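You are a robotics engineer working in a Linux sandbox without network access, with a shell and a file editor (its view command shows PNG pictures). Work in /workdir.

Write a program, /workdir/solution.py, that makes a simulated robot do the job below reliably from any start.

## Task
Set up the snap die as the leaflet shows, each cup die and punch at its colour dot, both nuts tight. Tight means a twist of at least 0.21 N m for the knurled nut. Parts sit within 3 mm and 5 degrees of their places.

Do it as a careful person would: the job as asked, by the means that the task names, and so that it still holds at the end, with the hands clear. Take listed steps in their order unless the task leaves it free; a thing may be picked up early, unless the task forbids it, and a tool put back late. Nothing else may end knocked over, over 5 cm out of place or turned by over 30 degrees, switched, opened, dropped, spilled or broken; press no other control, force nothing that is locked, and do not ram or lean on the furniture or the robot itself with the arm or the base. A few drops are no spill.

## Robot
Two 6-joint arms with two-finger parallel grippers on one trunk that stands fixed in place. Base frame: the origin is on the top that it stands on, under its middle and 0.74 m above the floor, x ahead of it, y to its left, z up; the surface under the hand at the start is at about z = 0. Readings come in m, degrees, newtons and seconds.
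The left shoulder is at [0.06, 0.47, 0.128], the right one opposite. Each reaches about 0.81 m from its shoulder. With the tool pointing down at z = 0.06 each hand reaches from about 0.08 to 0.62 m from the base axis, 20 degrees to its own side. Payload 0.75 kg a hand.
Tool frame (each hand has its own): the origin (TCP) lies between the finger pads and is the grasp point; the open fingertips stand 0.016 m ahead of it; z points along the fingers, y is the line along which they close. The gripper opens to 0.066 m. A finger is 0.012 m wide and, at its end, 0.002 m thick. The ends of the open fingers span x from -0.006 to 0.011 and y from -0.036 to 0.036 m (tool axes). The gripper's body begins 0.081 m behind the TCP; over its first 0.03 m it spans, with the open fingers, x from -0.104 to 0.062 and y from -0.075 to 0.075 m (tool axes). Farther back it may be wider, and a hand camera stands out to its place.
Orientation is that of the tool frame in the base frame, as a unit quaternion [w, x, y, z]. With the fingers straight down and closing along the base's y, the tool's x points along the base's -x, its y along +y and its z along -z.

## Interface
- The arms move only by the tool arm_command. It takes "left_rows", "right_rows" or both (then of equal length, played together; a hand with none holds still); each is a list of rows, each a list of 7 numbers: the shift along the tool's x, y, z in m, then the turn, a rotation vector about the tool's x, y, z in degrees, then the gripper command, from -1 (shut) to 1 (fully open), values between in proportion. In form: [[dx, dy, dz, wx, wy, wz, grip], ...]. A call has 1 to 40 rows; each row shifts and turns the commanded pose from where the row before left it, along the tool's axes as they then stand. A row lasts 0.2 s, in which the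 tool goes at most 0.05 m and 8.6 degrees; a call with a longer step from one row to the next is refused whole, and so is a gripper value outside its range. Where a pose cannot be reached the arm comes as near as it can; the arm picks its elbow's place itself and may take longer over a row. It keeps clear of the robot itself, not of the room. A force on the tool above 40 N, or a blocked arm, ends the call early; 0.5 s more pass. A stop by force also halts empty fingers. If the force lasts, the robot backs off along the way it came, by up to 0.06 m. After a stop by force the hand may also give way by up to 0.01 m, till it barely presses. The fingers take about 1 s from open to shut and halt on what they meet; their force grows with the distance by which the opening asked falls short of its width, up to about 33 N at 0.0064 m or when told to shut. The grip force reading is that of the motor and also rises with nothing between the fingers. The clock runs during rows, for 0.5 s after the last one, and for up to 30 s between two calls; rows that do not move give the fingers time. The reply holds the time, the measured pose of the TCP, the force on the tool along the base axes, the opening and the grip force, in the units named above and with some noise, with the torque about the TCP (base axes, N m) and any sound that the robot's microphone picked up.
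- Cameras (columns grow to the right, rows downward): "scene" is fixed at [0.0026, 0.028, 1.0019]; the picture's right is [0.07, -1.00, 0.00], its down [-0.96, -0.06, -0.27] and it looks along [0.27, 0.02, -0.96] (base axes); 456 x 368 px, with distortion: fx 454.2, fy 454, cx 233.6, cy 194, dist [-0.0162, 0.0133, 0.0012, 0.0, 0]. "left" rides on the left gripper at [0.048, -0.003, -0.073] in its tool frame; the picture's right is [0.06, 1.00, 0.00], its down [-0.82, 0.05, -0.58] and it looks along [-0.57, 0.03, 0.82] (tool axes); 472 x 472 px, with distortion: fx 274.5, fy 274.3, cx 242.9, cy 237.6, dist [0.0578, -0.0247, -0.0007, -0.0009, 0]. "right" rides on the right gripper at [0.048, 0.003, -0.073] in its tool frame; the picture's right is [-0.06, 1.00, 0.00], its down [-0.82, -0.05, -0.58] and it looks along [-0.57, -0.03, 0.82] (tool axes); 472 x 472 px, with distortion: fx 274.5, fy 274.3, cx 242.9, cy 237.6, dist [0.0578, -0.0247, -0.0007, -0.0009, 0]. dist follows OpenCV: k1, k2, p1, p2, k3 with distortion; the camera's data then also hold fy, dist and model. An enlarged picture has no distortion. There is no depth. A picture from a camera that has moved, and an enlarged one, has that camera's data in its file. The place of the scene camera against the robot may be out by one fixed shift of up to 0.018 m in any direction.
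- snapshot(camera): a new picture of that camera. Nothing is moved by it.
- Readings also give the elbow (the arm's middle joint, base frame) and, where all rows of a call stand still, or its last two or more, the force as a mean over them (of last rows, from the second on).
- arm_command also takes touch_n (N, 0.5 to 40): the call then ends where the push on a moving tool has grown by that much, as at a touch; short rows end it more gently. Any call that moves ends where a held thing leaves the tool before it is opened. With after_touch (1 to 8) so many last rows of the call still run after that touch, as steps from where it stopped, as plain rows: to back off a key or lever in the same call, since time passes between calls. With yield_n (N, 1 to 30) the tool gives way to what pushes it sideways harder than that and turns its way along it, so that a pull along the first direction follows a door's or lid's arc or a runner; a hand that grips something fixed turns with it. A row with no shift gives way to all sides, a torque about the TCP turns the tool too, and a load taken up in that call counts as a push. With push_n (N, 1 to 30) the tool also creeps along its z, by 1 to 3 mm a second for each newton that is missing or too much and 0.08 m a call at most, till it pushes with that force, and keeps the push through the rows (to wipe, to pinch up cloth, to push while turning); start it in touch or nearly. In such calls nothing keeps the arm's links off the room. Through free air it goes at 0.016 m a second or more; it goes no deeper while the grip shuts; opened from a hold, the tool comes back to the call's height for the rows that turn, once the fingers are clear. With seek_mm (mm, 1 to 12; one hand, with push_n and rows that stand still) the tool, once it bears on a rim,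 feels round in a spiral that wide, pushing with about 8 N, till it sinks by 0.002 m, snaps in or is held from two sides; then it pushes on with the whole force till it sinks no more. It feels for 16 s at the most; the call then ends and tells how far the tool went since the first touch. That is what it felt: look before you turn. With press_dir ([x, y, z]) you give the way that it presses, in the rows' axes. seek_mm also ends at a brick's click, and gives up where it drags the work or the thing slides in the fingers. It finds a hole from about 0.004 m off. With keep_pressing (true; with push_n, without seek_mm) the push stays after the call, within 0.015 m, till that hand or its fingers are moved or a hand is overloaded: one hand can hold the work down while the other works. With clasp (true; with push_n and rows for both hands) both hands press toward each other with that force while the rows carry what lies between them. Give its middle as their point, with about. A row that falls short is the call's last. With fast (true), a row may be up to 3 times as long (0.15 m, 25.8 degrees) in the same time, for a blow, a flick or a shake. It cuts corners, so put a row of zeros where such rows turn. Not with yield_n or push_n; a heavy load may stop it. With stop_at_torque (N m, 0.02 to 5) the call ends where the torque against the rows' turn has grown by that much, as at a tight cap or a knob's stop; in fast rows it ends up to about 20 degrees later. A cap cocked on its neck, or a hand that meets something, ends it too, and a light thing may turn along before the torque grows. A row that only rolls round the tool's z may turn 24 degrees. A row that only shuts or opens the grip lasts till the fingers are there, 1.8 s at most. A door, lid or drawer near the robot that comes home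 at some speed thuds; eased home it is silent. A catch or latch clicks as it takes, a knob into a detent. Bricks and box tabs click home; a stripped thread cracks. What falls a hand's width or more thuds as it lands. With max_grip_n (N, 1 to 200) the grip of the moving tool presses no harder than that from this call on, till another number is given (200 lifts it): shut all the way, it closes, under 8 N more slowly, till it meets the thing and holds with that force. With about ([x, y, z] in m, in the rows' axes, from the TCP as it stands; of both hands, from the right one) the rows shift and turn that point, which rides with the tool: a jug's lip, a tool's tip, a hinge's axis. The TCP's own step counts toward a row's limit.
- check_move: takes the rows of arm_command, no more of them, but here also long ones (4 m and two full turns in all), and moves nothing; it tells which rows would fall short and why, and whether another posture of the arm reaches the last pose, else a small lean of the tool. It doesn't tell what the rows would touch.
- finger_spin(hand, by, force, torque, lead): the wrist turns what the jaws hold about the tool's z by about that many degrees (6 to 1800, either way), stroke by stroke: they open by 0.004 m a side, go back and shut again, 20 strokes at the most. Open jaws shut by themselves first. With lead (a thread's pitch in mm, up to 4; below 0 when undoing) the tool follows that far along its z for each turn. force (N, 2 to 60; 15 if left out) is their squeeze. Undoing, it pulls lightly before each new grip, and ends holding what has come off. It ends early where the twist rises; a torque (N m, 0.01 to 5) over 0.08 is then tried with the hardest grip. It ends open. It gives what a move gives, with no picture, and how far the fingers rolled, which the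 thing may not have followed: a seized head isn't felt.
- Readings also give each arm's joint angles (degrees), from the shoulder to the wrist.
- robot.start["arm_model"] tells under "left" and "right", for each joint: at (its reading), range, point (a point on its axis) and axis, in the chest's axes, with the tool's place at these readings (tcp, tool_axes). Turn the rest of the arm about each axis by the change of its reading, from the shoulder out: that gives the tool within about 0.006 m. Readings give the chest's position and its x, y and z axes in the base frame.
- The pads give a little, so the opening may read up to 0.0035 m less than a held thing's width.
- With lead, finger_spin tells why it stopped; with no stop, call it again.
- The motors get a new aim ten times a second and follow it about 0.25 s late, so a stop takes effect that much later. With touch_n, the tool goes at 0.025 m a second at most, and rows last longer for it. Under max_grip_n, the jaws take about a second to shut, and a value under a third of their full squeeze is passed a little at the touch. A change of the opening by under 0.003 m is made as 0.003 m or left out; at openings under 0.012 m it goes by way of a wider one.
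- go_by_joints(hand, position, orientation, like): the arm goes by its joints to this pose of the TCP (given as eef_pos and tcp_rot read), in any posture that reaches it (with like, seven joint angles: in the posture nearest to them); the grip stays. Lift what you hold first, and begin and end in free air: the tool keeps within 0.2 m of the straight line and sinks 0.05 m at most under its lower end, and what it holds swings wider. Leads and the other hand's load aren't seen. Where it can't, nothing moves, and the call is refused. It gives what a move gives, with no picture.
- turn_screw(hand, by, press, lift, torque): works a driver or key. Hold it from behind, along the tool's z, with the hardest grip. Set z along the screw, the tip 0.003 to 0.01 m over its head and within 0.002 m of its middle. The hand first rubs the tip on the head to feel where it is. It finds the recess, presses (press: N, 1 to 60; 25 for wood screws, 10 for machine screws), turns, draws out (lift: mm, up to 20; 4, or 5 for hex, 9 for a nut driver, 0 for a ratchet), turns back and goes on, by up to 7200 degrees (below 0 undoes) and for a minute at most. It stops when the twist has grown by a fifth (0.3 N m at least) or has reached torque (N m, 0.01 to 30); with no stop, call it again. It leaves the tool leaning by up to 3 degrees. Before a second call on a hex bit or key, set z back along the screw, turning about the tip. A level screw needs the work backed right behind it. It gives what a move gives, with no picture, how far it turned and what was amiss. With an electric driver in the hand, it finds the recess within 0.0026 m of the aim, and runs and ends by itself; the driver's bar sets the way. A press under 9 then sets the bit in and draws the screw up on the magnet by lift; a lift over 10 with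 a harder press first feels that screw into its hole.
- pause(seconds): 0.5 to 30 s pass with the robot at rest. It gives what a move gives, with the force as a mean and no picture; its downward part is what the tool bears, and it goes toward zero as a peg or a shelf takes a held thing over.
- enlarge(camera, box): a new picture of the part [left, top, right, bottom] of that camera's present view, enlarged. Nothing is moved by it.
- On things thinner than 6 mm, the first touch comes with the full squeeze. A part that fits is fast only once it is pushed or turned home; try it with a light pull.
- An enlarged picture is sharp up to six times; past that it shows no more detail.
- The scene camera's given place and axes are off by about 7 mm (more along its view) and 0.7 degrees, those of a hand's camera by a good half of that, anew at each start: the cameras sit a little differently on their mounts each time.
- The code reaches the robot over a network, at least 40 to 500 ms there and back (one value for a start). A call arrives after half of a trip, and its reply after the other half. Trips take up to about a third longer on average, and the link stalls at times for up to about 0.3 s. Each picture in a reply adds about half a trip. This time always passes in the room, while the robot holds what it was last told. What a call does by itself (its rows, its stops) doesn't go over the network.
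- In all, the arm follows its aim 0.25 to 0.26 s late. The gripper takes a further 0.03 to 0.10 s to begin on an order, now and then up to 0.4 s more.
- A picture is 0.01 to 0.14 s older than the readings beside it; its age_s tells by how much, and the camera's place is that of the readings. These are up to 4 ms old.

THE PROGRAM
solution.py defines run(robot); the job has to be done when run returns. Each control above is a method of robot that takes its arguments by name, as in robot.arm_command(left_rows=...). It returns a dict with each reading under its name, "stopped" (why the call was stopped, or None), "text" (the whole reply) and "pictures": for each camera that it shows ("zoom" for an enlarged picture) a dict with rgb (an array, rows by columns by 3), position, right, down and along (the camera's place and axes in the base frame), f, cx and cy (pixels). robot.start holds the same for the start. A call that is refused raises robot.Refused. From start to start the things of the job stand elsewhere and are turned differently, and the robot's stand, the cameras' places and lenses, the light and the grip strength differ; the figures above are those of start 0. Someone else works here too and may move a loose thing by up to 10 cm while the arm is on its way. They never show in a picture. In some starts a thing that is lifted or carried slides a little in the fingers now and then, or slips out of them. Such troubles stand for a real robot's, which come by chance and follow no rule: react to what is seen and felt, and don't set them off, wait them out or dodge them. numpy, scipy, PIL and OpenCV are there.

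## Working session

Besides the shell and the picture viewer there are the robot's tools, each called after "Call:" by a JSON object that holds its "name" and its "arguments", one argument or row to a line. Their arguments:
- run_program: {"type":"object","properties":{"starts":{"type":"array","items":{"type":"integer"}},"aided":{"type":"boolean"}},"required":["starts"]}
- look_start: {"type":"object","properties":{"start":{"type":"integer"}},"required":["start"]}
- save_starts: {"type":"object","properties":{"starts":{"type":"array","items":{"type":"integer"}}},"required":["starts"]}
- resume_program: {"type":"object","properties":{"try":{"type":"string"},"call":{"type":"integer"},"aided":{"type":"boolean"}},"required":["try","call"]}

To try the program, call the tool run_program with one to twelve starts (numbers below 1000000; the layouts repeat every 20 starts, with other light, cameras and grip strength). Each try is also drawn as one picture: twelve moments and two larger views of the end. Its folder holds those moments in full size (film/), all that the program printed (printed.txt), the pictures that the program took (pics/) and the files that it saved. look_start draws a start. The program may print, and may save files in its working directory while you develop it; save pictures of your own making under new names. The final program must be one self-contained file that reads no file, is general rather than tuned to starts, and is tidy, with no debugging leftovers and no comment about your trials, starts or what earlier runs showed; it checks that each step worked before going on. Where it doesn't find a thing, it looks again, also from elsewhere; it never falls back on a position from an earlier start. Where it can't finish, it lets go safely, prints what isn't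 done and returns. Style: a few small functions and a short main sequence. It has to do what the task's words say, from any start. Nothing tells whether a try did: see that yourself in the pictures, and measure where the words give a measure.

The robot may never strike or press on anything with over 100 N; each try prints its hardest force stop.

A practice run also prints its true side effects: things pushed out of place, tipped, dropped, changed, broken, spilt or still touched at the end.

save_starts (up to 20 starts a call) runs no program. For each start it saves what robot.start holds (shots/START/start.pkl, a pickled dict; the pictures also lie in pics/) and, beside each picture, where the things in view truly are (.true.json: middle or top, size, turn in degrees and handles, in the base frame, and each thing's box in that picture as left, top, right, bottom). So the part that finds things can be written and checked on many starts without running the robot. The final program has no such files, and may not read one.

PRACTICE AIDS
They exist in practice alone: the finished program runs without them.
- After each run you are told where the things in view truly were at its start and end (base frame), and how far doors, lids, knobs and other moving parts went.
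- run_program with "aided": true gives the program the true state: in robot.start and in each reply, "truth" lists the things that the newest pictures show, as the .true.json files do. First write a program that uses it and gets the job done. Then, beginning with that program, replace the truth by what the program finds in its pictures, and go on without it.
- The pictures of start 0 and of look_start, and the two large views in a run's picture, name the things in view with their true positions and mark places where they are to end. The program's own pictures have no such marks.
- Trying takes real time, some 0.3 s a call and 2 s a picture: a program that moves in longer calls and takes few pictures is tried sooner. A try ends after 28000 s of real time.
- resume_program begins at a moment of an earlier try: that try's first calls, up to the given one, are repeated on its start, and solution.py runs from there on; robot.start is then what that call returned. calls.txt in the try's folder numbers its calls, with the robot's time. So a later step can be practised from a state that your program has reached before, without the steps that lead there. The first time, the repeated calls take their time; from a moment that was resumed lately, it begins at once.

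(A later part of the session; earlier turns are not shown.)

Call:
{"name": "run_program", "arguments": {
  "starts": [2015,3000,3001,3002,3003,3004,3005,3006,3007,3008,3009,3010],
  "aided": true
}}

```text
start 2015: the program ran to its end; ended at 1355 s after 505 calls; force stops 0; side effects: none; picture: runs/044_start2015/film.png
truly, at the start (base frame, m): cup die middle [0.285, 0.18, 0.024], turned -90.0 degrees; snap punch middle [0.352, -0.334, 0.034], turned -19.0 degrees; cup die middle [0.218, 0.151, 0.022], turned 169.0 degrees; snap punch middle [0.41, -0.137, 0.034], turned -86.0 degrees; cup die middle [0.253, 0.323, 0.022], turned -62.0 degrees; snap punch middle [0.439, -0.285, 0.034], turned -72.0 degrees; die spring middle [0.436, 0.268, 0.032], turned -109.0 degrees; die spring middle [0.349, 0.145, 0.032], turned 65.0 degrees; edge guide middle [0.204, -0.113, 0.016], turned 144.0 degrees; punch plate middle [0.474, 0.042, 0.021], turned -88.0 degrees; knurled nut middle [0.263, -0.19, 0.016], turned -25.0 degrees; knurled nut middle [0.236, -0.24, 0.016], turned -167.0 degrees; die bolster middle [0.315, -0.045, 0.057], turned -90.0 degrees; snap die kit board middle [0.345, -0.045, 0.025], turned -90.0 degrees; snap die leaflet middle [0.612, -0.045, 0.133], turned -90.0 degrees
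truly, at the end (base frame, m): cup die middle [0.307, -0.012, 0.033], turned -58.0 degrees; snap punch middle [0.307, -0.011, 0.079], turned 22.0 degrees; cup die middle [0.307, -0.045, 0.033], turned 112.0 degrees; snap punch middle [0.306, -0.045, 0.079], turned -66.0 degrees; cup die middle [0.307, -0.079, 0.033], turned -96.0 degrees; snap punch middle [0.306, -0.079, 0.079], turned -75.0 degrees; die spring middle [0.307, 0.039, 0.053], turned -132.0 degrees; die spring middle [0.307, -0.131, 0.053], turned 59.0 degrees; edge guide middle [0.343, -0.045, 0.038], turned 90.0 degrees; punch plate middle [0.306, -0.045, 0.084], turned -90.0 degrees; knurled nut middle [0.307, 0.04, 0.099], turned -90.0 degrees; knurled nut middle [0.306, -0.13, 0.099], turned -177.0 degrees; orange t-shirt middle [0.351, -0.568, 0.038], its own corners (two of the hem, then the upper outer ends) [[0.359, -0.648, 0.006], [0.347, -0.577, 0.005], [0.449, -0.519, 0.005], [0.275, -0.623, 0.005]], the middle of its top edge [0.375, -0.481, 0.012], 20% lying open; pressing basket middle [0.36, -0.572, 0.05], turned 0.0 degrees; die bolster middle [0.315, -0.045, 0.057], turned -90.0 degrees; snap die kit board middle [0.345, -0.045, 0.025], turned -90.0 degrees
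green cup die: it is not where it was
The snap die is set up.

start 3000: the program ran to its end; ended at 1249 s after 506 calls; force stops 0; side effects: none; picture: runs/044_start3000/film.png
truly, at the start (base frame, m): cup die middle [0.196, 0.284, 0.022], turned 152.0 degrees; snap punch middle [0.438, -0.299, 0.034], turned -167.0 degrees; cup die middle [0.192, 0.234, 0.022], turned -62.0 degrees; snap punch middle [0.464, -0.149, 0.034], turned 179.0 degrees; cup die middle [0.219, 0.358, 0.022], turned 162.0 degrees; snap punch middle [0.33, -0.186, 0.034], turned 68.0 degrees; die spring middle [0.273, 0.184, 0.032], turned 10.0 degrees; die spring middle [0.359, 0.191, 0.032], turned -164.0 degrees; edge guide middle [0.165, -0.066, 0.013], turned -61.0 degrees; punch plate middle [0.417, 0.151, 0.023], turned 82.0 degrees; knurled nut middle [0.285, -0.125, 0.016], turned -90.0 degrees; knurled nut middle [0.251, -0.219, 0.016], turned -54.0 degrees; die bolster middle [0.315, 0.055, 0.057], turned -90.0 degrees; snap die kit board middle [0.345, 0.055, 0.025], turned -90.0 degrees; snap die leaflet middle [0.612, 0.055, 0.133], turned -90.0 degrees
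truly, at the end (base frame, m): cup die middle [0.307, 0.089, 0.033], turned 154.0 degrees; snap punch middle [0.307, 0.088, 0.079], turned -96.0 degrees; cup die middle [0.306, 0.056, 0.033], turned -75.0 degrees; snap punch middle [0.307, 0.055, 0.079], turned -171.0 degrees; cup die middle [0.307, 0.021, 0.033], turned 148.0 degrees; snap punch middle [0.306, 0.021, 0.079], turned 59.0 degrees; die spring middle [0.307, -0.03, 0.053], turned 21.0 degrees; die spring middle [0.307, 0.14, 0.053], turned -164.0 degrees; edge guide middle [0.344, 0.055, 0.038], turned -90.0 degrees; punch plate middle [0.307, 0.055, 0.084], turned 90.0 degrees; knurled nut middle [0.307, 0.14, 0.099], turned -151.0 degrees; knurled nut middle [0.307, -0.03, 0.099], turned -89.0 degrees; orange t-shirt middle [0.351, -0.468, 0.038], its own corners (two of the hem, then the upper outer ends) [[0.359, -0.548, 0.006], [0.347, -0.477, 0.005], [0.449, -0.419, 0.005], [0.275, -0.523, 0.005]], the middle of its top edge [0.375, -0.381, 0.012], 20% lying open; pressing basket middle [0.36, -0.472, 0.05], turned 0.0 degrees; die bolster middle [0.315, 0.055, 0.057], turned -90.0 degrees; snap die kit board middle [0.345, 0.055, 0.025], turned -90.0 degrees
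yellow cup die: it is not where it was
The snap die is set up.

start 3001: the program ran to its end; ended at 1125 s after 440 calls; force stops 0; side effects: none; picture: runs/044_start3001/film.png
truly, at the start (base frame, m): cup die middle [0.211, 0.154, 0.022], turned -31.0 degrees; snap punch middle [0.356, -0.355, 0.034], turned 39.0 degrees; cup die middle [0.212, 0.114, 0.022], turned -47.0 degrees; snap punch middle [0.364, -0.183, 0.034], turned 161.0 degrees; cup die middle [0.222, 0.3, 0.022], turned 97.0 degrees; snap punch middle [0.421, -0.292, 0.034], turned -113.0 degrees; die spring middle [0.432, 0.303, 0.032], turned 38.0 degrees; die spring middle [0.39, 0.054, 0.032], turned -117.0 degrees; edge guide middle [0.164, -0.164, 0.007], turned 97.0 degrees; punch plate middle [0.457, -0.068, 0.025], turned -102.0 degrees; knurled nut middle [0.225, -0.184, 0.016], turned -170.0 degrees; knurled nut middle [0.287, -0.339, 0.016], turned 45.0 degrees; die bolster middle [0.315, -0.045, 0.057], turned -90.0 degrees; snap die kit board middle [0.345, -0.045, 0.025], turned -90.0 degrees; snap die leaflet middle [0.612, -0.045, 0.133], turned -90.0 degrees
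truly, at the end (base frame, m): cup die middle [0.307, -0.011, 0.033], turned -69.0 degrees; snap punch middle [0.306, -0.012, 0.079], turned 90.0 degrees; cup die middle [0.307, -0.045, 0.033], turned -115.0 degrees; snap punch middle [0.307, -0.046, 0.079], turned 161.0 degrees; cup die middle [0.306, -0.08, 0.033], turned -43.0 degrees; snap punch middle [0.306, -0.08, 0.079], turned -91.0 degrees; die spring middle [0.307, 0.039, 0.053], turned 58.0 degrees; edge guide middle [0.344, -0.046, 0.038], turned 90.0 degrees; punch plate middle [0.307, -0.046, 0.084], turned -90.0 degrees; knurled nut middle [0.307, 0.04, 0.099], turned -143.0 degrees; knurled nut middle [0.307, -0.13, 0.099], turned -19.0 degrees; orange t-shirt middle [0.351, -0.568, 0.038], its own corners (two of the hem, then the upper outer ends) [[0.359, -0.648, 0.006], [0.347, -0.577, 0.005], [0.449, -0.519, 0.005], [0.275, -0.623, 0.005]], the middle of its top edge [0.375, -0.481, 0.012], 20% lying open; pressing basket middle [0.36, -0.572, 0.05], turned 0.0 degrees; die bolster middle [0.315, -0.045, 0.057], turned -90.0 degrees; snap die kit board middle [0.345, -0.045, 0.025], turned -90.0 degrees
The snap die is set up.

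start 3002: the program ran to its end; ended at 1363 s after 501 calls; force stops 0; side effects: none; picture: runs/044_start3002/film.png
truly, at the start (base frame, m): cup die middle [0.198, 0.194, 0.022], turned -6.0 degrees; cup die middle [0.244, 0.155, 0.022], turned -93.0 degrees; snap punch middle [0.415, -0.182, 0.034], turned 154.0 degrees; cup die middle [0.169, 0.245, 0.013], turned 119.0 degrees; snap punch middle [0.362, -0.246, 0.035], turned -23.0 degrees; die spring middle [0.354, 0.374, 0.032], turned -58.0 degrees; die spring middle [0.332, 0.205, 0.032], turned 103.0 degrees; edge guide middle [0.125, 0.05, 0.007], turned 110.0 degrees; punch plate middle [0.474, 0.088, 0.022], turned -97.0 degrees; knurled nut middle [0.226, -0.142, 0.016], turned 43.0 degrees; knurled nut middle [0.188, -0.222, 0.016], turned -98.0 degrees; die bolster middle [0.315, 0.005, 0.057], turned -90.0 degrees; snap die kit board middle [0.345, 0.005, 0.025], turned -90.0 degrees; snap die leaflet middle [0.62, 0.075, 0.133], turned -90.0 degrees
truly, at the end (base frame, m): cup die middle [0.307, 0.04, 0.033], turned -5.0 degrees; snap punch middle [0.306, 0.039, 0.079], turned 85.0 degrees; cup die middle [0.307, 0.006, 0.033], turned -73.0 degrees; snap punch middle [0.307, 0.005, 0.079], turned -172.0 degrees; cup die middle [0.306, -0.028, 0.033], turned 10.0 degrees; snap punch middle [0.306, -0.029, 0.079], turned -64.0 degrees; die spring middle [0.307, 0.091, 0.053], turned -55.0 degrees; die spring middle [0.307, -0.079, 0.053], turned -13.0 degrees; edge guide middle [0.343, 0.006, 0.038], turned 90.0 degrees; punch plate middle [0.307, 0.005, 0.084], turned -90.0 degrees; knurled nut middle [0.307, 0.09, 0.099], turned 65.0 degrees; knurled nut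 middle [0.307, -0.08, 0.099], turned -165.0 degrees; orange t-shirt middle [0.351, -0.518, 0.038], its own corners (two of the hem, then the upper outer ends) [[0.359, -0.598, 0.006], [0.348, -0.526, 0.005], [0.449, -0.469, 0.005], [0.275, -0.573, 0.005]], the middle of its top edge [0.375, -0.43, 0.012], 20% lying open; pressing basket middle [0.36, -0.522, 0.05], turned 0.0 degrees; die bolster middle [0.315, 0.005, 0.057], turned -90.0 degrees; snap die kit board middle [0.345, 0.005, 0.025], turned -90.0 degrees
punch plate: it slipped out of the fingers
The snap die is set up.

start 3003: the program ran to its end; ended at 1333 s after 483 calls; force stops 0; side effects: none; picture: runs/044_start3003/film.png
truly, at the start (base frame, m): cup die middle [0.206, 0.211, 0.022], turned 34.0 degrees; snap punch middle [0.389, -0.411, 0.034], turned -62.0 degrees; cup die middle [0.258, 0.099, 0.022], turned -124.0 degrees; cup die middle [0.227, 0.263, 0.022], turned -138.0 degrees; snap punch middle [0.422, -0.283, 0.034], turned 95.0 degrees; die spring middle [0.452, 0.327, 0.032], turned -19.0 degrees; die spring middle [0.315, 0.24, 0.032], turned 9.0 degrees; edge guide middle [0.197, 0.015, 0.016], turned 176.0 degrees; punch plate middle [0.456, 0.045, 0.023], turned 78.0 degrees; knurled nut middle [0.217, -0.22, 0.016], turned 26.0 degrees; knurled nut middle [0.232, -0.335, 0.016], turned 50.0 degrees; die bolster middle [0.315, -0.045, 0.057], turned -90.0 degrees; snap die kit board middle [0.345, -0.045, 0.025], turned -90.0 degrees; snap die leaflet middle [0.617, -0.071, 0.133], turned -91.0 degrees
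truly, at the end (base frame, m): cup die middle [0.307, -0.011, 0.033], turned -36.0 degrees; snap punch middle [0.307, -0.011, 0.079], turned -83.0 degrees; cup die middle [0.307, -0.045, 0.033], turned 175.0 degrees; snap punch middle [0.307, -0.045, 0.079], turned -118.0 degrees; cup die middle [0.306, -0.079, 0.033], turned 105.0 degrees; snap punch middle [0.307, -0.079, 0.079], turned 116.0 degrees; die spring middle [0.307, 0.04, 0.053], turned -31.0 degrees; edge guide middle [0.343, -0.046, 0.038], turned -90.0 degrees; punch plate middle [0.307, -0.045, 0.084], turned 90.0 degrees; knurled nut middle [0.307, 0.04, 0.099], turned 76.0 degrees; knurled nut middle [0.307, -0.13, 0.099], turned 10.0 degrees; orange t-shirt middle [0.351, -0.568, 0.038], its own corners (two of the hem, then the upper outer ends) [[0.359, -0.648, 0.006], [0.347, -0.577, 0.005], [0.449, -0.519, 0.005], [0.275, -0.623, 0.005]], the middle of its top edge [0.375, -0.481, 0.012], 20% lying open; pressing basket middle [0.36, -0.572, 0.05], turned 0.0 degrees; die bolster middle [0.315, -0.045, 0.057], turned -90.0 degrees; snap die kit board middle [0.345, -0.045, 0.025], turned -90.0 degrees
spring: it slipped out of the fingers
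punch plate: it slipped out of the fingers
The snap die is set up.

start 3004: the program ran to its end; ended at 1178 s after 462 calls; force stops 0; side effects: none; picture: runs/044_start3004/film.png
truly, at the start (base frame, m): cup die middle [0.214, 0.171, 0.022], turned 11.0 degrees; snap punch middle [0.358, -0.358, 0.034], turned 135.0 degrees; cup die middle [0.166, 0.118, 0.013], turned 103.0 degrees; cup die middle [0.194, 0.234, 0.022], turned 31.0 degrees; snap punch middle [0.446, -0.301, 0.034], turned -42.0 degrees; die spring middle [0.348, 0.333, 0.032], turned -164.0 degrees; die spring middle [0.374, 0.116, 0.032], turned 21.0 degrees; edge guide middle [0.222, -0.128, 0.016], turned -122.0 degrees; punch plate middle [0.42, -0.013, 0.024], turned 70.0 degrees; knurled nut middle [0.297, -0.274, 0.016], turned -1.0 degrees; knurled nut middle [0.275, -0.336, 0.016], turned -58.0 degrees; die bolster middle [0.315, -0.045, 0.057], turned -90.0 degrees; snap die kit board middle [0.345, -0.045, 0.025], turned -90.0 degrees; snap die leaflet middle [0.614, -0.093, 0.133], turned -90.0 degrees
truly, at the end (base frame, m): cup die middle [0.306, -0.01, 0.033], turned -67.0 degrees; snap punch middle [0.307, -0.01, 0.079], turned -177.0 degrees; cup die middle [0.306, -0.044, 0.033], turned 54.0 degrees; snap punch middle [0.307, -0.045, 0.079], turned 126.0 degrees; cup die middle [0.306, -0.079, 0.033], turned -73.0 degrees; snap punch middle [0.307, -0.079, 0.079], turned -42.0 degrees; die spring middle [0.307, 0.041, 0.053], turned 174.0 degrees; edge guide middle [0.343, -0.044, 0.038], turned -90.0 degrees; punch plate middle [0.307, -0.045, 0.084], turned 90.0 degrees; knurled nut middle [0.307, 0.04, 0.099], turned 119.0 degrees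; knurled nut middle [0.307, -0.13, 0.099], turned -124.0 degrees; orange t-shirt middle [0.351, -0.568, 0.038], its own corners (two of the hem, then the upper outer ends) [[0.359, -0.648, 0.006], [0.347, -0.577, 0.005], [0.449, -0.519, 0.005], [0.275, -0.623, 0.005]], the middle of its top edge [0.375, -0.481, 0.012], 20% lying open; pressing basket middle [0.36, -0.572, 0.05], turned 0.0 degrees; die bolster middle [0.315, -0.045, 0.057], turned -90.0 degrees; snap die kit board middle [0.345, -0.045, 0.025], turned -90.0 degrees
The snap die is set up.

start 3005: the program ran to its end; ended at 1053 s after 445 calls; force stops 0; side effects: none; picture: runs/044_start3005/film.png
truly, at the start (base frame, m): cup die middle [0.28, 0.26, 0.022], turned 145.0 degrees; snap punch middle [0.419, -0.396, 0.034], turned 169.0 degrees; cup die middle [0.215, 0.129, 0.022], turned 96.0 degrees; snap punch middle [0.317, -0.242, 0.034], turned -40.0 degrees; cup die middle [0.281, 0.313, 0.022], turned -147.0 degrees; snap punch middle [0.456, -0.293, 0.034], turned -8.0 degrees; die spring middle [0.46, 0.302, 0.032], turned -9.0 degrees; die spring middle [0.357, 0.189, 0.032], turned -104.0 degrees; edge guide middle [0.155, -0.137, 0.007], turned -89.0 degrees; punch plate middle [0.453, -0.117, 0.024], turned -79.0 degrees; knurled nut middle [0.247, -0.225, 0.016], turned -74.0 degrees; knurled nut middle [0.266, -0.325, 0.016], turned -157.0 degrees; die bolster middle [0.315, -0.045, 0.057], turned -90.0 degrees; snap die kit board middle [0.345, -0.045, 0.025], turned -90.0 degrees; snap die leaflet middle [0.612, -0.045, 0.133], turned -90.0 degrees
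truly, at the end (base frame, m): cup die middle [0.306, -0.012, 0.033], turned 156.0 degrees; snap punch middle [0.306, -0.012, 0.079], turned 119.0 degrees; cup die middle [0.306, -0.045, 0.033], turned 45.0 degrees; snap punch middle [0.306, -0.046, 0.079], turned -30.0 degrees; cup die middle [0.306, -0.079, 0.033], turned -78.0 degrees; snap punch middle [0.306, -0.079, 0.079], turned -5.0 degrees; die spring middle [0.307, 0.039, 0.053], turned -8.0 degrees; edge guide middle [0.343, -0.046, 0.038], turned -90.0 degrees; punch plate middle [0.306, -0.046, 0.084], turned -90.0 degrees; knurled nut middle [0.307, 0.039, 0.099], turned -165.0 degrees; knurled nut middle [0.306, -0.131, 0.099], turned -162.0 degrees; orange t-shirt middle [0.351, -0.568, 0.038], its own corners (two of the hem, then the upper outer ends) [[0.359, -0.648, 0.006], [0.347, -0.577, 0.005], [0.449, -0.519, 0.005], [0.275, -0.623, 0.005]], the middle of its top edge [0.375, -0.481, 0.012], 20% lying open; pressing basket middle [0.36, -0.572, 0.05], turned 0.0 degrees; die bolster middle [0.314, -0.046, 0.057], turned -90.0 degrees; snap die kit board middle [0.345, -0.046, 0.025], turned -90.0 degrees
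The snap die is set up.

start 3006: the program ran to its end; ended at 3036 s after 1099 calls; force stops 0; side effects: none; picture: runs/044_start3006/film.png
truly, at the start (base frame, m): cup die middle [0.285, 0.18, 0.024], turned -90.0 degrees; snap punch middle [0.312, -0.338, 0.034], turned 119.0 degrees; cup die middle [0.175, 0.165, 0.013], turned -43.0 degrees; snap punch middle [0.323, -0.221, 0.034], turned -179.0 degrees; cup die middle [0.255, 0.224, 0.022], turned 83.0 degrees; die spring middle [0.473, 0.278, 0.032], turned 90.0 degrees; die spring middle [0.379, 0.051, 0.032], turned -95.0 degrees; edge guide middle [0.172, 0.009, 0.013], turned -119.0 degrees; punch plate middle [0.435, -0.045, 0.025], turned -90.0 degrees; knurled nut middle [0.255, -0.246, 0.016], turned 31.0 degrees; knurled nut middle [0.285, -0.295, 0.016], turned -90.0 degrees; die bolster middle [0.315, -0.045, 0.057], turned -90.0 degrees; snap die kit board middle [0.345, -0.045, 0.025], turned -90.0 degrees; snap die leaflet middle [0.62, -0.066, 0.133], turned -89.0 degrees
truly, at the end (base frame, m): cup die middle [0.307, -0.009, 0.033], turned -134.0 degrees; snap punch middle [0.307, -0.009, 0.079], turned 124.0 degrees; cup die middle [0.308, -0.043, 0.033], turned -76.0 degrees; snap punch middle [0.307, -0.043, 0.079], turned 113.0 degrees; cup die middle [0.308, -0.077, 0.033], turned -70.0 degrees; snap punch middle [0.308, -0.077, 0.079], turned -66.0 degrees; die spring middle [0.306, 0.042, 0.053], turned 112.0 degrees; die spring middle [0.308, -0.128, 0.053], turned -66.0 degrees; edge guide middle [0.345, -0.042, 0.038], turned -89.0 degrees; punch plate middle [0.307, -0.043, 0.084], turned -89.0 degrees; knurled nut middle [0.306, 0.042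, 0.099], turned 82.0 degrees; knurled nut middle [0.309, -0.128, 0.099], turned -71.0 degrees; orange t-shirt middle [0.351, -0.568, 0.038], its own corners (two of the hem, then the upper outer ends) [[0.359, -0.648, 0.006], [0.347, -0.577, 0.005], [0.449, -0.519, 0.005], [0.275, -0.623, 0.005]], the middle of its top edge [0.375, -0.481, 0.012], 20% lying open; pressing basket middle [0.36, -0.572, 0.05], turned 0.0 degrees; die bolster middle [0.316, -0.043, 0.057], turned -89.0 degrees; snap die kit board middle [0.345, -0.045, 0.025], turned -90.0 degrees
green cup die: it is not where it was
green cup die: it slipped out of the fingers
The snap die is set up.

start 3007: the program ran to its end; ended at 1337 s after 523 calls; force stops 0; side effects: none; picture: runs/044_start3007/film.png
truly, at the start (base frame, m): cup die middle [0.172, 0.197, 0.013], turned 1.0 degrees; snap punch middle [0.328, -0.347, 0.034], turned 138.0 degrees; cup die middle [0.206, 0.114, 0.022], turned -25.0 degrees; snap punch middle [0.413, -0.187, 0.034], turned -135.0 degrees; cup die middle [0.235, 0.308, 0.022], turned -146.0 degrees; snap punch middle [0.461, -0.287, 0.034], turned 4.0 degrees; die spring middle [0.42, 0.2, 0.032], turned -26.0 degrees; die spring middle [0.321, 0.197, 0.032], turned -37.0 degrees; edge guide middle [0.188, -0.07, 0.016], turned 14.0 degrees; punch plate middle [0.435, -0.045, 0.025], turned -90.0 degrees; knurled nut middle [0.243, -0.226, 0.016], turned -173.0 degrees; knurled nut middle [0.255, -0.287, 0.016], turned -112.0 degrees; die bolster middle [0.315, -0.045, 0.057], turned -90.0 degrees; snap die kit board middle [0.345, -0.045, 0.025], turned -90.0 degrees; snap die leaflet middle [0.618, -0.061, 0.133], turned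 -91.0 degrees
truly, at the end (base frame, m): cup die middle [0.306, -0.011, 0.033], turned -99.0 degrees; snap punch middle [0.306, -0.012, 0.079], turned 153.0 degrees; cup die middle [0.307, -0.046, 0.033], turned 41.0 degrees; snap punch middle [0.307, -0.046, 0.079], turned -124.0 degrees; cup die middle [0.306, -0.079, 0.033], turned 76.0 degrees; snap punch middle [0.307, -0.079, 0.079], turned 7.0 degrees; die spring middle [0.307, 0.04, 0.053], turned -52.0 degrees; edge guide middle [0.343, -0.046, 0.038], turned 90.0 degrees; punch plate middle [0.307, -0.046, 0.084], turned -90.0 degrees; knurled nut middle [0.307, 0.04, 0.099], turned -95.0 degrees; knurled nut middle [0.307, -0.13, 0.099], turned -130.0 degrees; orange t-shirt middle [0.351, -0.568, 0.038], its own corners (two of the hem, then the upper outer ends) [[0.359, -0.648, 0.006], [0.347, -0.577, 0.005], [0.449, -0.519, 0.005], [0.275, -0.623, 0.005]], the middle of its top edge [0.375, -0.481, 0.012], 20% lying open; pressing basket middle [0.36, -0.572, 0.05], turned 0.0 degrees; die bolster middle [0.315, -0.045, 0.057], turned -90.0 degrees; snap die kit board middle [0.345, -0.045, 0.025], turned -90.0 degrees
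The snap die is set up.

start 3008: the program ran to its end; ended at 1629 s after 567 calls; force stops 0; side effects: none; picture: runs/044_start3008/film.png
truly, at the start (base frame, m): cup die middle [0.178, 0.252, 0.013], turned 93.0 degrees; snap punch middle [0.419, -0.327, 0.034], turned -112.0 degrees; cup die middle [0.146, 0.168, 0.013], turned 52.0 degrees; snap punch middle [0.384, -0.116, 0.034], turned -166.0 degrees; cup die middle [0.282, 0.366, 0.022], turned 156.0 degrees; snap punch middle [0.347, -0.291, 0.034], turned 128.0 degrees; die spring middle [0.342, 0.332, 0.032], turned -77.0 degrees; die spring middle [0.34, 0.276, 0.032], turned 155.0 degrees; edge guide middle [0.169, -0.008, 0.007], turned -88.0 degrees; punch plate middle [0.465, -0.051, 0.024], turned 88.0 degrees; knurled nut middle [0.212, -0.17, 0.016], turned -23.0 degrees; knurled nut middle [0.292, -0.28, 0.016], turned -76.0 degrees; die bolster middle [0.315, 0.005, 0.057], turned -90.0 degrees; snap die kit board middle [0.345, 0.005, 0.025], turned -90.0 degrees; snap die leaflet middle [0.623, 0.034, 0.133], turned -90.0 degrees
truly, at the end (base frame, m): cup die middle [0.306, 0.039, 0.033], turned 95.0 degrees; snap punch middle [0.306, 0.04, 0.079], turned 175.0 degrees; cup die middle [0.306, 0.006, 0.033], turned 105.0 degrees; snap punch middle [0.306, 0.005, 0.079], turned -137.0 degrees; cup die middle [0.306, -0.028, 0.033], turned -135.0 degrees; snap punch middle [0.307, -0.029, 0.079], turned -172.0 degrees; die spring middle [0.307, 0.09, 0.053], turned -74.0 degrees; die spring middle [0.307, -0.08, 0.053], turned 157.0 degrees; edge guide middle [0.344, 0.005, 0.038], turned -90.0 degrees; punch plate middle [0.306, 0.006, 0.084], turned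 90.0 degrees; knurled nut middle [0.307, 0.09, 0.099], turned 12.0 degrees; knurled nut middle [0.307, -0.08, 0.099], turned -137.0 degrees; orange t-shirt middle [0.351, -0.518, 0.038], its own corners (two of the hem, then the upper outer ends) [[0.359, -0.598, 0.006], [0.348, -0.526, 0.005], [0.449, -0.469, 0.005], [0.275, -0.573, 0.005]], the middle of its top edge [0.375, -0.43, 0.012], 20% lying open; pressing basket middle [0.36, -0.522, 0.05], turned 0.0 degrees; die bolster middle [0.315, 0.005, 0.057], turned -90.0 degrees; snap die kit board middle [0.345, 0.005, 0.025], turned -90.0 degrees
edge guide: it slipped out of the fingers
The snap die is set up.

start 3009: the program ran to its end; ended at 1144 s after 458 calls; force stops 0; side effects: none; picture: runs/044_start3009/film.png
truly, at the start (base frame, m): cup die middle [0.23, 0.223, 0.022], turned 101.0 degrees; snap punch middle [0.314, -0.347, 0.034], turned -25.0 degrees; cup die middle [0.262, 0.145, 0.022], turned -99.0 degrees; snap punch middle [0.417, -0.208, 0.034], turned -61.0 degrees; cup die middle [0.237, 0.305, 0.022], turned -30.0 degrees; snap punch middle [0.426, -0.318, 0.034], turned -12.0 degrees; die spring middle [0.401, 0.296, 0.032], turned -69.0 degrees; die spring middle [0.391, 0.128, 0.032], turned -124.0 degrees; edge guide middle [0.132, -0.046, 0.007], turned 110.0 degrees; punch plate middle [0.435, -0.045, 0.025], turned -90.0 degrees; knurled nut middle [0.213, -0.214, 0.016], turned -107.0 degrees; knurled nut middle [0.26, -0.306, 0.016], turned -100.0 degrees; die bolster middle [0.315, -0.045, 0.057], turned -90.0 degrees; snap die kit board middle [0.345, -0.045, 0.025], turned -90.0 degrees; snap die leaflet middle [0.618, -0.025, 0.133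], turned -88.0 degrees
truly, at the end (base frame, m): cup die middle [0.307, -0.011, 0.033], turned 28.0 degrees; snap punch middle [0.307, -0.012, 0.079], turned -45.0 degrees; cup die middle [0.307, -0.045, 0.033], turned 19.0 degrees; snap punch middle [0.307, -0.046, 0.079], turned -43.0 degrees; cup die middle [0.306, -0.079, 0.033], turned 51.0 degrees; snap punch middle [0.306, -0.08, 0.079], turned -64.0 degrees; die spring middle [0.307, 0.04, 0.053], turned -68.0 degrees; die spring middle [0.306, -0.131, 0.053], turned -134.0 degrees; edge guide middle [0.343, -0.045, 0.038], turned 90.0 degrees; punch plate middle [0.306, -0.046, 0.084], turned -90.0 degrees; knurled nut middle [0.307, 0.04, 0.099], turned -49.0 degrees; knurled nut middle [0.307, -0.13, 0.099], turned -170.0 degrees; orange t-shirt middle [0.351, -0.568, 0.038], its own corners (two of the hem, then the upper outer ends) [[0.359, -0.648, 0.006], [0.347, -0.577, 0.005], [0.449, -0.519, 0.005], [0.275, -0.623, 0.005]], the middle of its top edge [0.375, -0.481, 0.012], 20% lying open; pressing basket middle [0.36, -0.572, 0.05], turned 0.0 degrees; die bolster middle [0.315, -0.045, 0.057], turned -90.0 degrees; snap die kit board middle [0.345, -0.045, 0.025], turned -90.0 degrees
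The snap die is set up.

start 3010: the program ran to its end; ended at 1183 s after 475 calls; force stops 0; side effects: none; picture: runs/044_start3010/film.png
truly, at the start (base frame, m): cup die middle [0.175, 0.226, 0.013], turned -177.0 degrees; snap punch middle [0.333, -0.341, 0.034], turned 3.0 degrees; cup die middle [0.244, 0.145, 0.022], turned -23.0 degrees; snap punch middle [0.444, -0.202, 0.034], turned 26.0 degrees; cup die middle [0.221, 0.295, 0.022], turned -20.0 degrees; snap punch middle [0.429, -0.274, 0.034], turned -67.0 degrees; die spring middle [0.415, 0.324, 0.032], turned -169.0 degrees; die spring middle [0.331, 0.14, 0.032], turned -34.0 degrees; edge guide middle [0.164, -0.165, 0.012], turned 119.0 degrees; punch plate middle [0.427, 0.126, 0.017], turned 110.0 degrees; knurled nut middle [0.238, -0.219, 0.016], turned -149.0 degrees; knurled nut middle [0.257, -0.271, 0.016], turned 60.0 degrees; die bolster middle [0.315, -0.045, 0.057], turned -90.0 degrees; snap die kit board middle [0.345, -0.045, 0.025], turned -90.0 degrees; snap die leaflet middle [0.616, -0.07, 0.133], turned -91.0 degrees
truly, at the end (base frame, m): cup die middle [0.307, -0.011, 0.033], turned 124.0 degrees; snap punch middle [0.307, -0.01, 0.079], turned 45.0 degrees; cup die middle [0.307, -0.045, 0.033], turned -64.0 degrees; snap punch middle [0.307, -0.044, 0.079], turned 8.0 degrees; cup die middle [0.307, -0.079, 0.033], turned -137.0 degrees; snap punch middle [0.307, -0.078, 0.079], turned -60.0 degrees; die spring middle [0.307, 0.041, 0.053], turned -174.0 degrees; die spring middle [0.307, -0.13, 0.053], turned -60.0 degrees; edge guide middle [0.344, -0.045, 0.038], turned 90.0 degrees; punch plate middle [0.307, -0.045, 0.084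], turned 90.0 degrees; knurled nut middle [0.307, 0.04, 0.099], turned 111.0 degrees; knurled nut middle [0.307, -0.13, 0.099], turned -10.0 degrees; orange t-shirt middle [0.351, -0.568, 0.038], its own corners (two of the hem, then the upper outer ends) [[0.359, -0.648, 0.006], [0.347, -0.577, 0.005], [0.449, -0.519, 0.005], [0.275, -0.623, 0.005]], the middle of its top edge [0.375, -0.481, 0.012], 20% lying open; pressing basket middle [0.36, -0.572, 0.05], turned 0.0 degrees; die bolster middle [0.315, -0.045, 0.057], turned -90.0 degrees; snap die kit board middle [0.345, -0.045, 0.025], turned -90.0 degrees
red cup die: it is not under the hand
red cup die: it is not where it was
The snap die is set up.
```

```bash
cd /workdir; grep -E '==|TROUBLE|!! |check|>>' runs/044_start3006/log.txt | awk '!/!! cup/ || c++<8' | cut -c1-170 | head -120
```

```text
42/124 == put_on green cup die [-60.3 269.0 26.4]
47/170 TROUBLE it is not where it was
47/170 == put_on green cup die [-50.5 359.7 22.6]
62/226 == put_on green cup die [-98.0 -120.6 25.7]
84/280 == put_on red cup die [-29.2 224.9 28.9]
106/339 == put_on yellow cup die [-138.9 210.6 15.9]
128/389 == put_on edge guide [-144.9 48.7 10.5]
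153/451 == put_on spring [158.5 323.3 32.4]
174/505 == put_on spring [63.9 96.6 32.3]
203/583 check green cup die [77.7 100.0] [85.4 100.0] E(-0.3 0.7 -1.5) t0:0
203/583 check red cup die [86.2 100.0] [89.2 100.0] E(-0.5 0.7 -1.5) t0:0
203/583 check yellow cup die [78.8 100.0] [79.9 100.0] E(-0.4 0.7 -1.5) t0:0
203/583 check edge guide [74.4 100.0] [84.7 100.0] E(-1.4 1.7 -1.0) t0:0
203/583 check spring [0.0 0.0] [90.8 94.2] E(-1.5 0.7 -1.5) t0:0
203/583 check spring [89.5 93.2] [70.7 43.6] E(-1.3 0.7 -1.5) t0:0
203/583 == put_on punch plate [120.8 1.8 24.3]
225/639 == put_on yellow punch [7.2 -176.6 54.6]
300/825 == put_on green punch [143.6 -262.6 52.3]
320/876 == put_on red punch [-2.2 -293.4 51.8]
340/928 == put_on nut [-57.9 -198.2 19.4]
416/1142 !! cup [-2.0 -32.0 38.0 41.0]
416/1142 !! bolster [1.0 2.0 1.0]
420/1146 == put_on nut [-29.7 -249.9 17.8]
506/1378 check green cup die [11.1 100.0] [15.3 100.0] E(-5.3 -0.1 -6.1) t0:39
506/1378 check red cup die [80.7 100.0] [79.4 100.0] E(-0.9 -0.1 -1.1) t0:0
506/1378 check yellow cup die [77.5 100.0] [73.3 100.0] E(-0.6 0.9 -1.1) t0:0
506/1378 check edge guide [0.0 0.0] [0.0 0.0] E(-1.6 0.3 -0.6) t0:0
506/1378 check yellow punch [50.2 100.0] [85.0 100.0] E(-0.6 -0.1 -1.6) t0:0
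506/1378 check green punch [49.7 100.0] [85.8 100.0] E(-0.3 -0.1 -1.6) t0:0
506/1378 check red punch [82.6 100.0] [83.4 100.0] E(-0.9 -0.1 -1.6) t0:0
506/1378 == unscrew nut [-6.7 -83.1 100.9]
584/1610 == take_off nut [-5.2 -83.0 109.0]
601/1650 == unscrew nut [-8.1 87.2 102.2]
682/1890 == take_off nut [-7.4 87.3 108.1]
698/1927 == take_off red punch [-6.8 36.1 99.0]
717/1990 == take_off green punch [-6.6 -32.1 98.2]
733/2036 == take_off yellow punch [-7.0 2.1 97.7]
749/2083 == take_off punch plate [-6.9 1.9 83.6]
765/2118 == put_on green cup die [-7.3 -32.1 36.4]
776/2160   >> stopped in row 3 (right hand): the held thing left the tool; the commanded pose is now the measured one stopped in row 3 (right hand): the held thing left t
776/2160 TROUBLE it slipped out of the fingers
776/2160 == put_on green cup die [-6.1 -32.2 37.1]
794/2221 == put_on green cup die [73.7 -15.3 18.6]
836/2354 check spring [0.0 0.0] [89.9 93.7] E(0.2 0.6 -1.3) t0:0
836/2354 check spring [89.2 92.8] [82.7 65.1] E(-0.2 0.6 -1.3) t0:0
836/2354 check red cup die [87.5 100.0] [87.8 100.0] E(-1.0 0.6 -1.3) t0:0
836/2354 check yellow cup die [76.7 100.0] [79.8 100.0] E(-0.5 0.6 -1.3) t0:0
836/2354 check edge guide [72.0 100.0] [82.6 100.0] E(-1.5 0.2 -0.8) t0:0
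836/2354 check green cup die [78.5 100.0] [84.3 100.0] E(-1.0 0.6 -1.3) t0:0
836/2354 == put_on punch plate [-101.1 -16.1 15.8]
858/2408 == put_on yellow punch [-100.7 -229.5 52.5]
880/2464 == put_on green punch [-61.5 -156.6 52.3]
897/2508 == put_on red punch [-58.9 -244.9 52.4]
914/2552 == put_on nut [-100.5 200.4 18.7]
1013/2800 == put_on nut [-80.3 -199.8 22.8]
1098/3029 check red cup die [81.6 100.0] [79.9 99.2] E(-0.4 0.1 -1.3) t0:0
1098/3029 check yellow cup die [75.0 100.0] [79.1 100.0] E(-1.0 0.1 -1.3) t0:0
1098/3029 check edge guide [0.0 0.0] [0.0 0.0] E(-2.0 -0.4 -0.8) t0:0
1098/3029 check green cup die [75.2 100.0] [83.8 100.0] E(-0.6 0.1 -1.3) t0:0
1098/3029 check yellow punch [55.1 100.0] [83.5 100.0] E(0.0 0.1 -1.8) t0:0
1098/3029 check green punch [51.1 100.0] [86.4 100.0] E(-0.6 0.1 -1.8) t0:0
1098/3029 check red punch [83.5 100.0] [83.6 100.0] E(-0.4 0.1 -1.8) t0:0
```

```bash
cd /workdir; for f in runs/044_*/log.txt; do awk -v f=$f '$2=="die"{n++; if($3<=0.42||$4<=15){b++; s=s" "$1":"$3"/"int($4)"/"$NF}} END{print substr(f,10,9), n, b, substr(s,1,200)}' $f; done; grep -lE 'leant|hardest press' runs/044_*/log.txt; grep -c '!! ' runs/044_*/log.txt | grep -v ':0'; grep -h twist runs/044_*/log.txt | cut -c1-130
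```

```text
start2015 53 2  246/697:0/0/27 250/706:0/0/27
start3000 55 1  245/635:0.70/12/27
start3001 43 2  204/555:0/0/27 206/558:0/0/27
start3002 61 2  218/613:0/0/27 220/617:0/0/27
start3003 44 2  234/658:0/0/27 236/662:0/0/27
start3004 48 2  203/536:0/0/27 205/540:0.64/11/27
start3005 46 2  210/514:0/0/27 212/517:0/0/27
start3006 110 4  216/620:0/0/27 220/629:0/0/27 849/2390:0/0/27 852/2397:0.66/8/27
start3007 60 2  272/709:0/0/27 274/712:0/0/27
start3008 57 2  304/974:0/0/27 307/980:0.71/1/27
start3009 49 2  211/546:0/0/27 213/549:0.98/2/27
start3010 45 2  241/644:0/0/27 243/647:0/0/27
runs/044_start3006/log.txt:2
400/1092 twist [0.0 20.0 21.0 24.0 35.0 37.0] [0.1 3.3 -1.2] nut y-90 z99
486/1309 twist [0.0 20.0 29.0 33.0 35.0 26.0] [-1.9 -0.9 -0.8] nut y-175 z99
495/1323 twist [0.0 17.0 30.0 44.0] [1.1 -2.0 0.1] nut y-177 z99
403/1006 twist [0.0 23.0 24.0 33.0 40.0] [-0.2 1.0 2.8] nut y-151 z99
496/1221 twist [0.0 25.0 19.0 12.0 9.0 5.0 25.0 30.0 32.0 39.0] [-2.8 -0.9 -3.7] nut y-89 z99
350/905 twist [0.0 15.0 8.0 6.0 -3.0 12.0 24.0 26.0 32.0 37.0] [0.8 1.4 -0.3] nut y-143 z99
430/1096 twist [0.0 2.0 -1.0 8.0 21.0 24.0 30.0 36.0] [-1.3 -0.4 0.9] nut y-18 z99
404/1114 twist [0.0 22.0 28.0 36.0] [-0.3 1.9 1.4] nut y65 z99
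491/1333 twist [0.0 11.0 6.0 2.0 7.0 17.0 28.0 30.0 36.0] [-2.1 -0.2 0.8] nut y-165 z99
383/1051 twist [0.0 6.0 -1.0 12.0 15.0 21.0 27.0 35.0 33.0 44.0] [0.7 2.1 -1.0] nut y76 z99
473/1302 twist [0.0 38.0] [-0.4 -0.4 -0.1] nut y10 z99
366/940 twist [0.0 29.0 28.0 20.0 15.0 1.0 19.0 35.0 44.0] [0.3 1.8 -0.2] nut y119 z99
452/1148 twist [0.0 8.0 16.0 26.0 28.0 32.0 42.0] [-1.9 -0.6 -0.3] nut y-124 z99
352/838 twist [0.0 9.0 3.0 9.0 25.0 31.0 49.0] [0.1 1.6 0.7] nut y-165 z99
433/1019 twist [0.0 -1.0 10.0 22.0 27.0 35.0 42.0] [-0.6 -0.1 0.4] nut y-162 z99
416/1141 twist [0.0 28.0 39.0] [-0.0 2.5 0.4] nut y-42 z99
497/1355 twist [0.0 16.0 21.0 32.0 42.0] [-0.6 -0.3 1.0] nut y-154 z99
1009/2795 twist [0.0 8.0 1.0 11.0 21.0 22.0 27.0 37.0] [0.4 2.5 -0.3] nut y82 z99
1089/3006 twist [0.0 36.0] [-1.8 -1.3 0.4] nut y-71 z99
424/1084 twist [0.0 4.0 1.0 15.0 19.0 26.0 29.0 40.0] [0.2 0.8 -0.6] nut y-95 z99
513/1308 twist [0.0 20.0 16.0 10.0 5.0 -9.0 18.0 32.0 37.0] [-0.4 0.2 1.6] nut y-130 z99
468/1378 twist [0.0 7.0 3.0 0.0 9.0 17.0 30.0 33.0 39.0] [0.3 0.9 -1.4] nut y12 z99
550/1587 twist [0.0 28.0 31.0 22.0] [-4.0 -2.4 -2.3] nut y-132 z99
557/1596 twist [0.0 35.0 42.0] [1.2 -2.2 0.5] nut y-137 z99
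359/903 twist [0.0 16.0 22.0 31.0 42.0] [0.3 1.3 1.0] nut y-49 z99
446/1110 twist [0.0 17.0 15.0 4.0 5.0 6.0 25.0 26.0 29.0 42.0] [-2.4 -0.4 -1.0] nut y-169 z99
384/970 twist [0.0 21.0 13.0 10.0 1.0 12.0 24.0 22.0 29.0 40.0] [0.5 1.1 -1.6] nut y111 z99
465/1155 twist [0.0 16.0 24.0 25.0 29.0 42.0] [-0.7 -0.1 0.3] nut y-10 z99
```

```bash
cd /workdir; awk -F/ '$1>=340 && $1<=421' runs/044_start3006/log.txt | grep -vE ' reach | ways ' | cut -c1-170; echo; awk -F/ '$1>=225 && $1<=300' runs/044_start3006/log.txt | grep -vE ' reach | ways | die ' | cut -c1-150 | head -70
```

```text
340/928 die 0.60 119.53 [0.2 0.1 -1.2 -0.0 -0.0 -0.0] 27
340/928 seated 0.70 0.81 [-0.2 0.2 -0.1 -0.2 -0.7 0.0] E(1.3 0.1 -2.2) t0:0
340/928 == put_on nut [-57.9 -198.2 19.4]
342/936 inspect 1.02 0.96 E(-0.7 -1.0 -0.2) t0:0
342/936 rolled E(-0.7 -1.0 -0.2) t0:0
342/936 move right True 0.56 [-60.8 -201.9 29.9] [-0.3 -0.0 -1.0] [-7.8 84.9 116.9] [-0.3 0.0 -1.0]
344/940 track 0.97 E(-0.0 -1.4 -0.3) t0:0
346/945 grasp [0.0 -0.2 -1.5 -0.1 0.0 0.0]
348/949 lifted 27.70 [5.5 -0.0 22.0]
350/955 inhand 0.79 28.36 [-0.6 -0.1 -0.3 0.0 -0.5 -0.0]
350/955 die 0.58 50.96 [-0.6 0.3 -1.2 -0.0 -0.0 -0.6] 27
350/955 lineup [0.6 0.1 -12.7 -0.2 0.3 -0.8] E(0.6 0.3 -1.5) t0:0
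352/959 inhand 0.79 28.39 [-0.6 -0.1 -0.4 -0.0 -0.3 0.0]
352/959 die 0.59 43.31 [-0.8 0.0 -0.2 -0.0 -0.0 -0.7] 27
352/959 lineup [0.2 0.1 2.1 0.1 -0.1 -0.2] E(1.0 0.0 -0.3) t0:0
353/963 lower True [-8.3 85.3 98.2] [-2.1 -6.7 -2.4]
358/976 die 0.69 137.06 [0.0 0.1 -0.4 -0.0 -0.0 0.0] 27
360/982 grasp [0.2 -0.3 -0.8 -0.1 -0.1 -0.1]
365/991   grip [-0.1 -0.6 -1.6] 26.60 33.00 0.02 nut y125 z107
366/999 stroke 299.88 True [-0.2 -0.6 -1.3] 26.60 0.06 nut y-175 z106
371/1010   grip [-0.2 -1.4 -0.7] 27.70 33.20 -0.02 nut y-174 z106
372/1019 stroke 298.68 True [0.5 -1.2 0.3] 27.40 0.03 nut y-111 z105
376/1026   grip [-0.0 -0.2 -1.2] 28.00 33.60 0.02 nut y-110 z105
377/1035 stroke 299.45 True [0.1 -0.5 -0.6] 28.00 0.05 nut y-49 z104
382/1044   grip [0.2 -1.9 -0.9] 27.20 33.20 0.02 nut y-49 z104
383/1053 stroke 299.48 True [0.4 -1.1 -0.4] 26.60 0.06 nut y8 z103
388/1062   grip [-0.1 -0.0 -1.9] 27.20 32.90 -0.03 nut y9 z103
389/1071 stroke 299.85 True [-0.8 -0.3 -1.3] 26.60 0.04 nut y75 z102
393/1078   grip [-0.1 -1.0 -2.4] 27.70 32.60 0.03 nut y77 z102
394/1086 stroke 300.15 True [0.5 -1.0 -1.5] 27.70 0.00 nut y140 z101
400/1099   grip [-0.1 -1.7 -1.0] 28.00 32.40 0.01 nut y140 z101
401/1108 stroke 299.91 True [1.0 -1.0 -0.0] 28.00 0.02 nut y-160 z100
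406/1118   grip [-0.1 -0.4 -0.6] 26.90 33.10 0.03 nut y-160 z100
407/1126 stroke 236.64 False [0.4 -1.0 -0.2] 26.60 -0.19 nut y-38 z99
414/1139   grip [0.3 0.6 0.4] 27.40 33.10 0.00 nut y-38 z99
416/1141 twist [0.0 28.0 39.0] [-0.0 2.5 0.4] nut y-42 z99
416/1142 !! cup [-2.0 -32.0 38.0 41.0]
416/1142 !! bolster [1.0 2.0 1.0]
420/1146 die 0.68 256.92 [1.3 2.0 0.3 0.0 -0.0 0.9] 27
420/1146 seated 0.86 0.83 [-0.0 -0.2 -0.3 0.3 -0.1 -0.0] E(-0.0 0.9 0.3) t0:0
420/1146 == put_on nut [-29.7 -249.9 17.8]

225/639 seated 0.68 0.53 [-0.4 0.4 0.1 -0.1 -0.1 -0.0] E(0.3 -0.5 0.1) t0:0
225/639 == put_on yellow punch [7.2 -176.6 54.6]
227/648 inspect 0.87 0.81 E(0.8 0.3 -0.0) t0:0
227/648 rolled E(0.8 0.3 -0.0) t0:0
227/648 move right True 0.37 [11.1 -173.8 63.0] [0.0 0.0 -1.0] [-5.1 1.0 112.1] [-0.0 0.0 -1.0]
229/654 track 0.59 E(-0.0 -0.8 0.1) t0:0
233/665 grasp [0.9 -0.4 -0.8 0.1 -0.0 -0.0]
235/668 lifted 20.70 [2.6 0.0 54.8]
237/672 inhand 0.56 8.91 [0.1 -0.2 -0.0 0.7 0.0 -0.0]
237/672 lineup [-1.7 1.6 -12.7 0.7 0.4 0.1] E(-0.6 0.1 -0.3) t1:1
239/677 inhand 0.68 12.63 [0.2 -0.1 0.4 0.3 3.2 0.0]
239/677 lineup [2.9 1.3 0.5 1.7 -3.0 0.0] E(-1.6 -0.2 -1.6) t3:1
241/682 inhand 0.58 7.28 [1.2 0.0 -2.2 0.7 0.0 0.0]
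241/682 lineup [-1.5 -0.5 -4.5 -1.5 3.0 0.3] E(-0.9 0.2 1.7) t3:4
246/694 inhand 0.67 8.87 [0.0 -0.1 0.7 0.3 4.5 -0.0]
246/694 lineup [2.4 0.9 3.4 1.9 -4.1 -0.1] E(-1.6 -1.1 -0.3) t5:0
249/703 lower True [-8.5 -0.6 89.9] [-2.1 -3.9 -1.8]
251/707 inhand 0.65 8.88 [-0.6 -0.3 1.6 0.9 -0.4 0.1]
251/707 lineup [-3.8 -2.3 -14.7 -2.1 4.3 -0.1] E(0.9 0.9 -1.8) t5:4
254/714 inhand 0.72 10.21 [-0.0 -0.1 0.7 0.3 4.3 -0.0]
254/714 lineup [3.8 1.6 -2.3 1.6 -4.3 0.5] E(-0.8 -0.5 -1.8) t5:0
260/729 inhand 0.62 7.92 [-0.4 -0.2 1.5 0.7 -0.0 0.1]
260/729 lineup [-4.2 -2.7 0.3 -1.8 3.9 0.1] E(0.4 0.1 -1.7) t4:4
263/736 inhand 0.68 9.33 [0.1 -0.1 0.6 0.4 5.3 -0.0]
263/736 lineup [4.0 1.6 -3.5 2.3 -4.8 -0.0] E(-1.9 -0.7 -1.7) t5:0
267/748 lower True [-8.1 -1.9 90.4] [-1.4 -3.6 -3.1]
269/751 inhand 0.63 9.27 [0.1 -0.2 0.3 0.8 0.3 0.1]
269/751 lineup [-3.9 -0.5 -12.9 -2.1 4.7 0.0] E(0.0 -0.2 -1.2) t5:4
272/758 inhand 0.67 8.65 [0.0 -0.1 0.7 0.3 5.5 -0.0]
272/758 lineup [3.3 1.2 0.6 2.3 -4.7 0.0] E(-1.4 -0.4 -1.5) t5:1
275/765 inhand 0.59 8.36 [0.1 -0.2 0.3 0.7 1.1 0.1]
275/765 lineup [-2.6 -0.9 -0.8 -1.9 3.9 0.1] E(-0.3 0.2 -1.0) t4:4
278/772 inhand 0.71 10.10 [0.3 -0.1 0.4 0.1 7.1 -0.0]
278/772 lineup [3.6 1.4 -0.8 2.4 -5.5 -0.2] E(-1.5 -0.1 -1.4) t6:0
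282/784 lower True [-9.1 -1.6 91.8] [-2.2 -4.5 -2.7]
284/788 inhand 0.62 9.91 [0.3 -0.2 0.1 0.9 1.7 0.1]
284/788 lineup [-4.3 0.0 -10.4 -1.8 5.1 0.1] E(-0.1 0.3 -0.6) t5:4
288/797 inhand 0.71 9.16 [0.2 -0.0 0.5 -0.2 8.1 0.0]
288/797 lineup [4.6 1.6 -0.0 2.0 -6.1 0.5] E(-2.1 -0.5 -0.6) t6:1
291/804 inhand 0.62 9.09 [0.0 -0.2 0.6 0.8 1.0 0.1]
291/804 lineup [-4.7 -2.0 -2.9 -2.9 6.8 -0.0] E(0.7 -0.4 -1.1) t7:6
295/815 inhand 0.60 8.75 [0.3 -0.1 0.3 0.5 1.6 0.0]
295/815 lineup [-0.0 0.6 0.9 0.3 -0.8 -0.1] E(-0.1 0.6 -0.9) t1:2
296/819 lower False [-7.9 -0.2 56.9] [0.0 0.7 1.2]
300/825 seated 0.70 0.62 [-0.0 0.1 1.0 -0.1 -0.1 0.0] E(-0.0 -0.2 -2.4) t0:0
300/825 == put_on green punch [143.6 -262.6 52.3]
```

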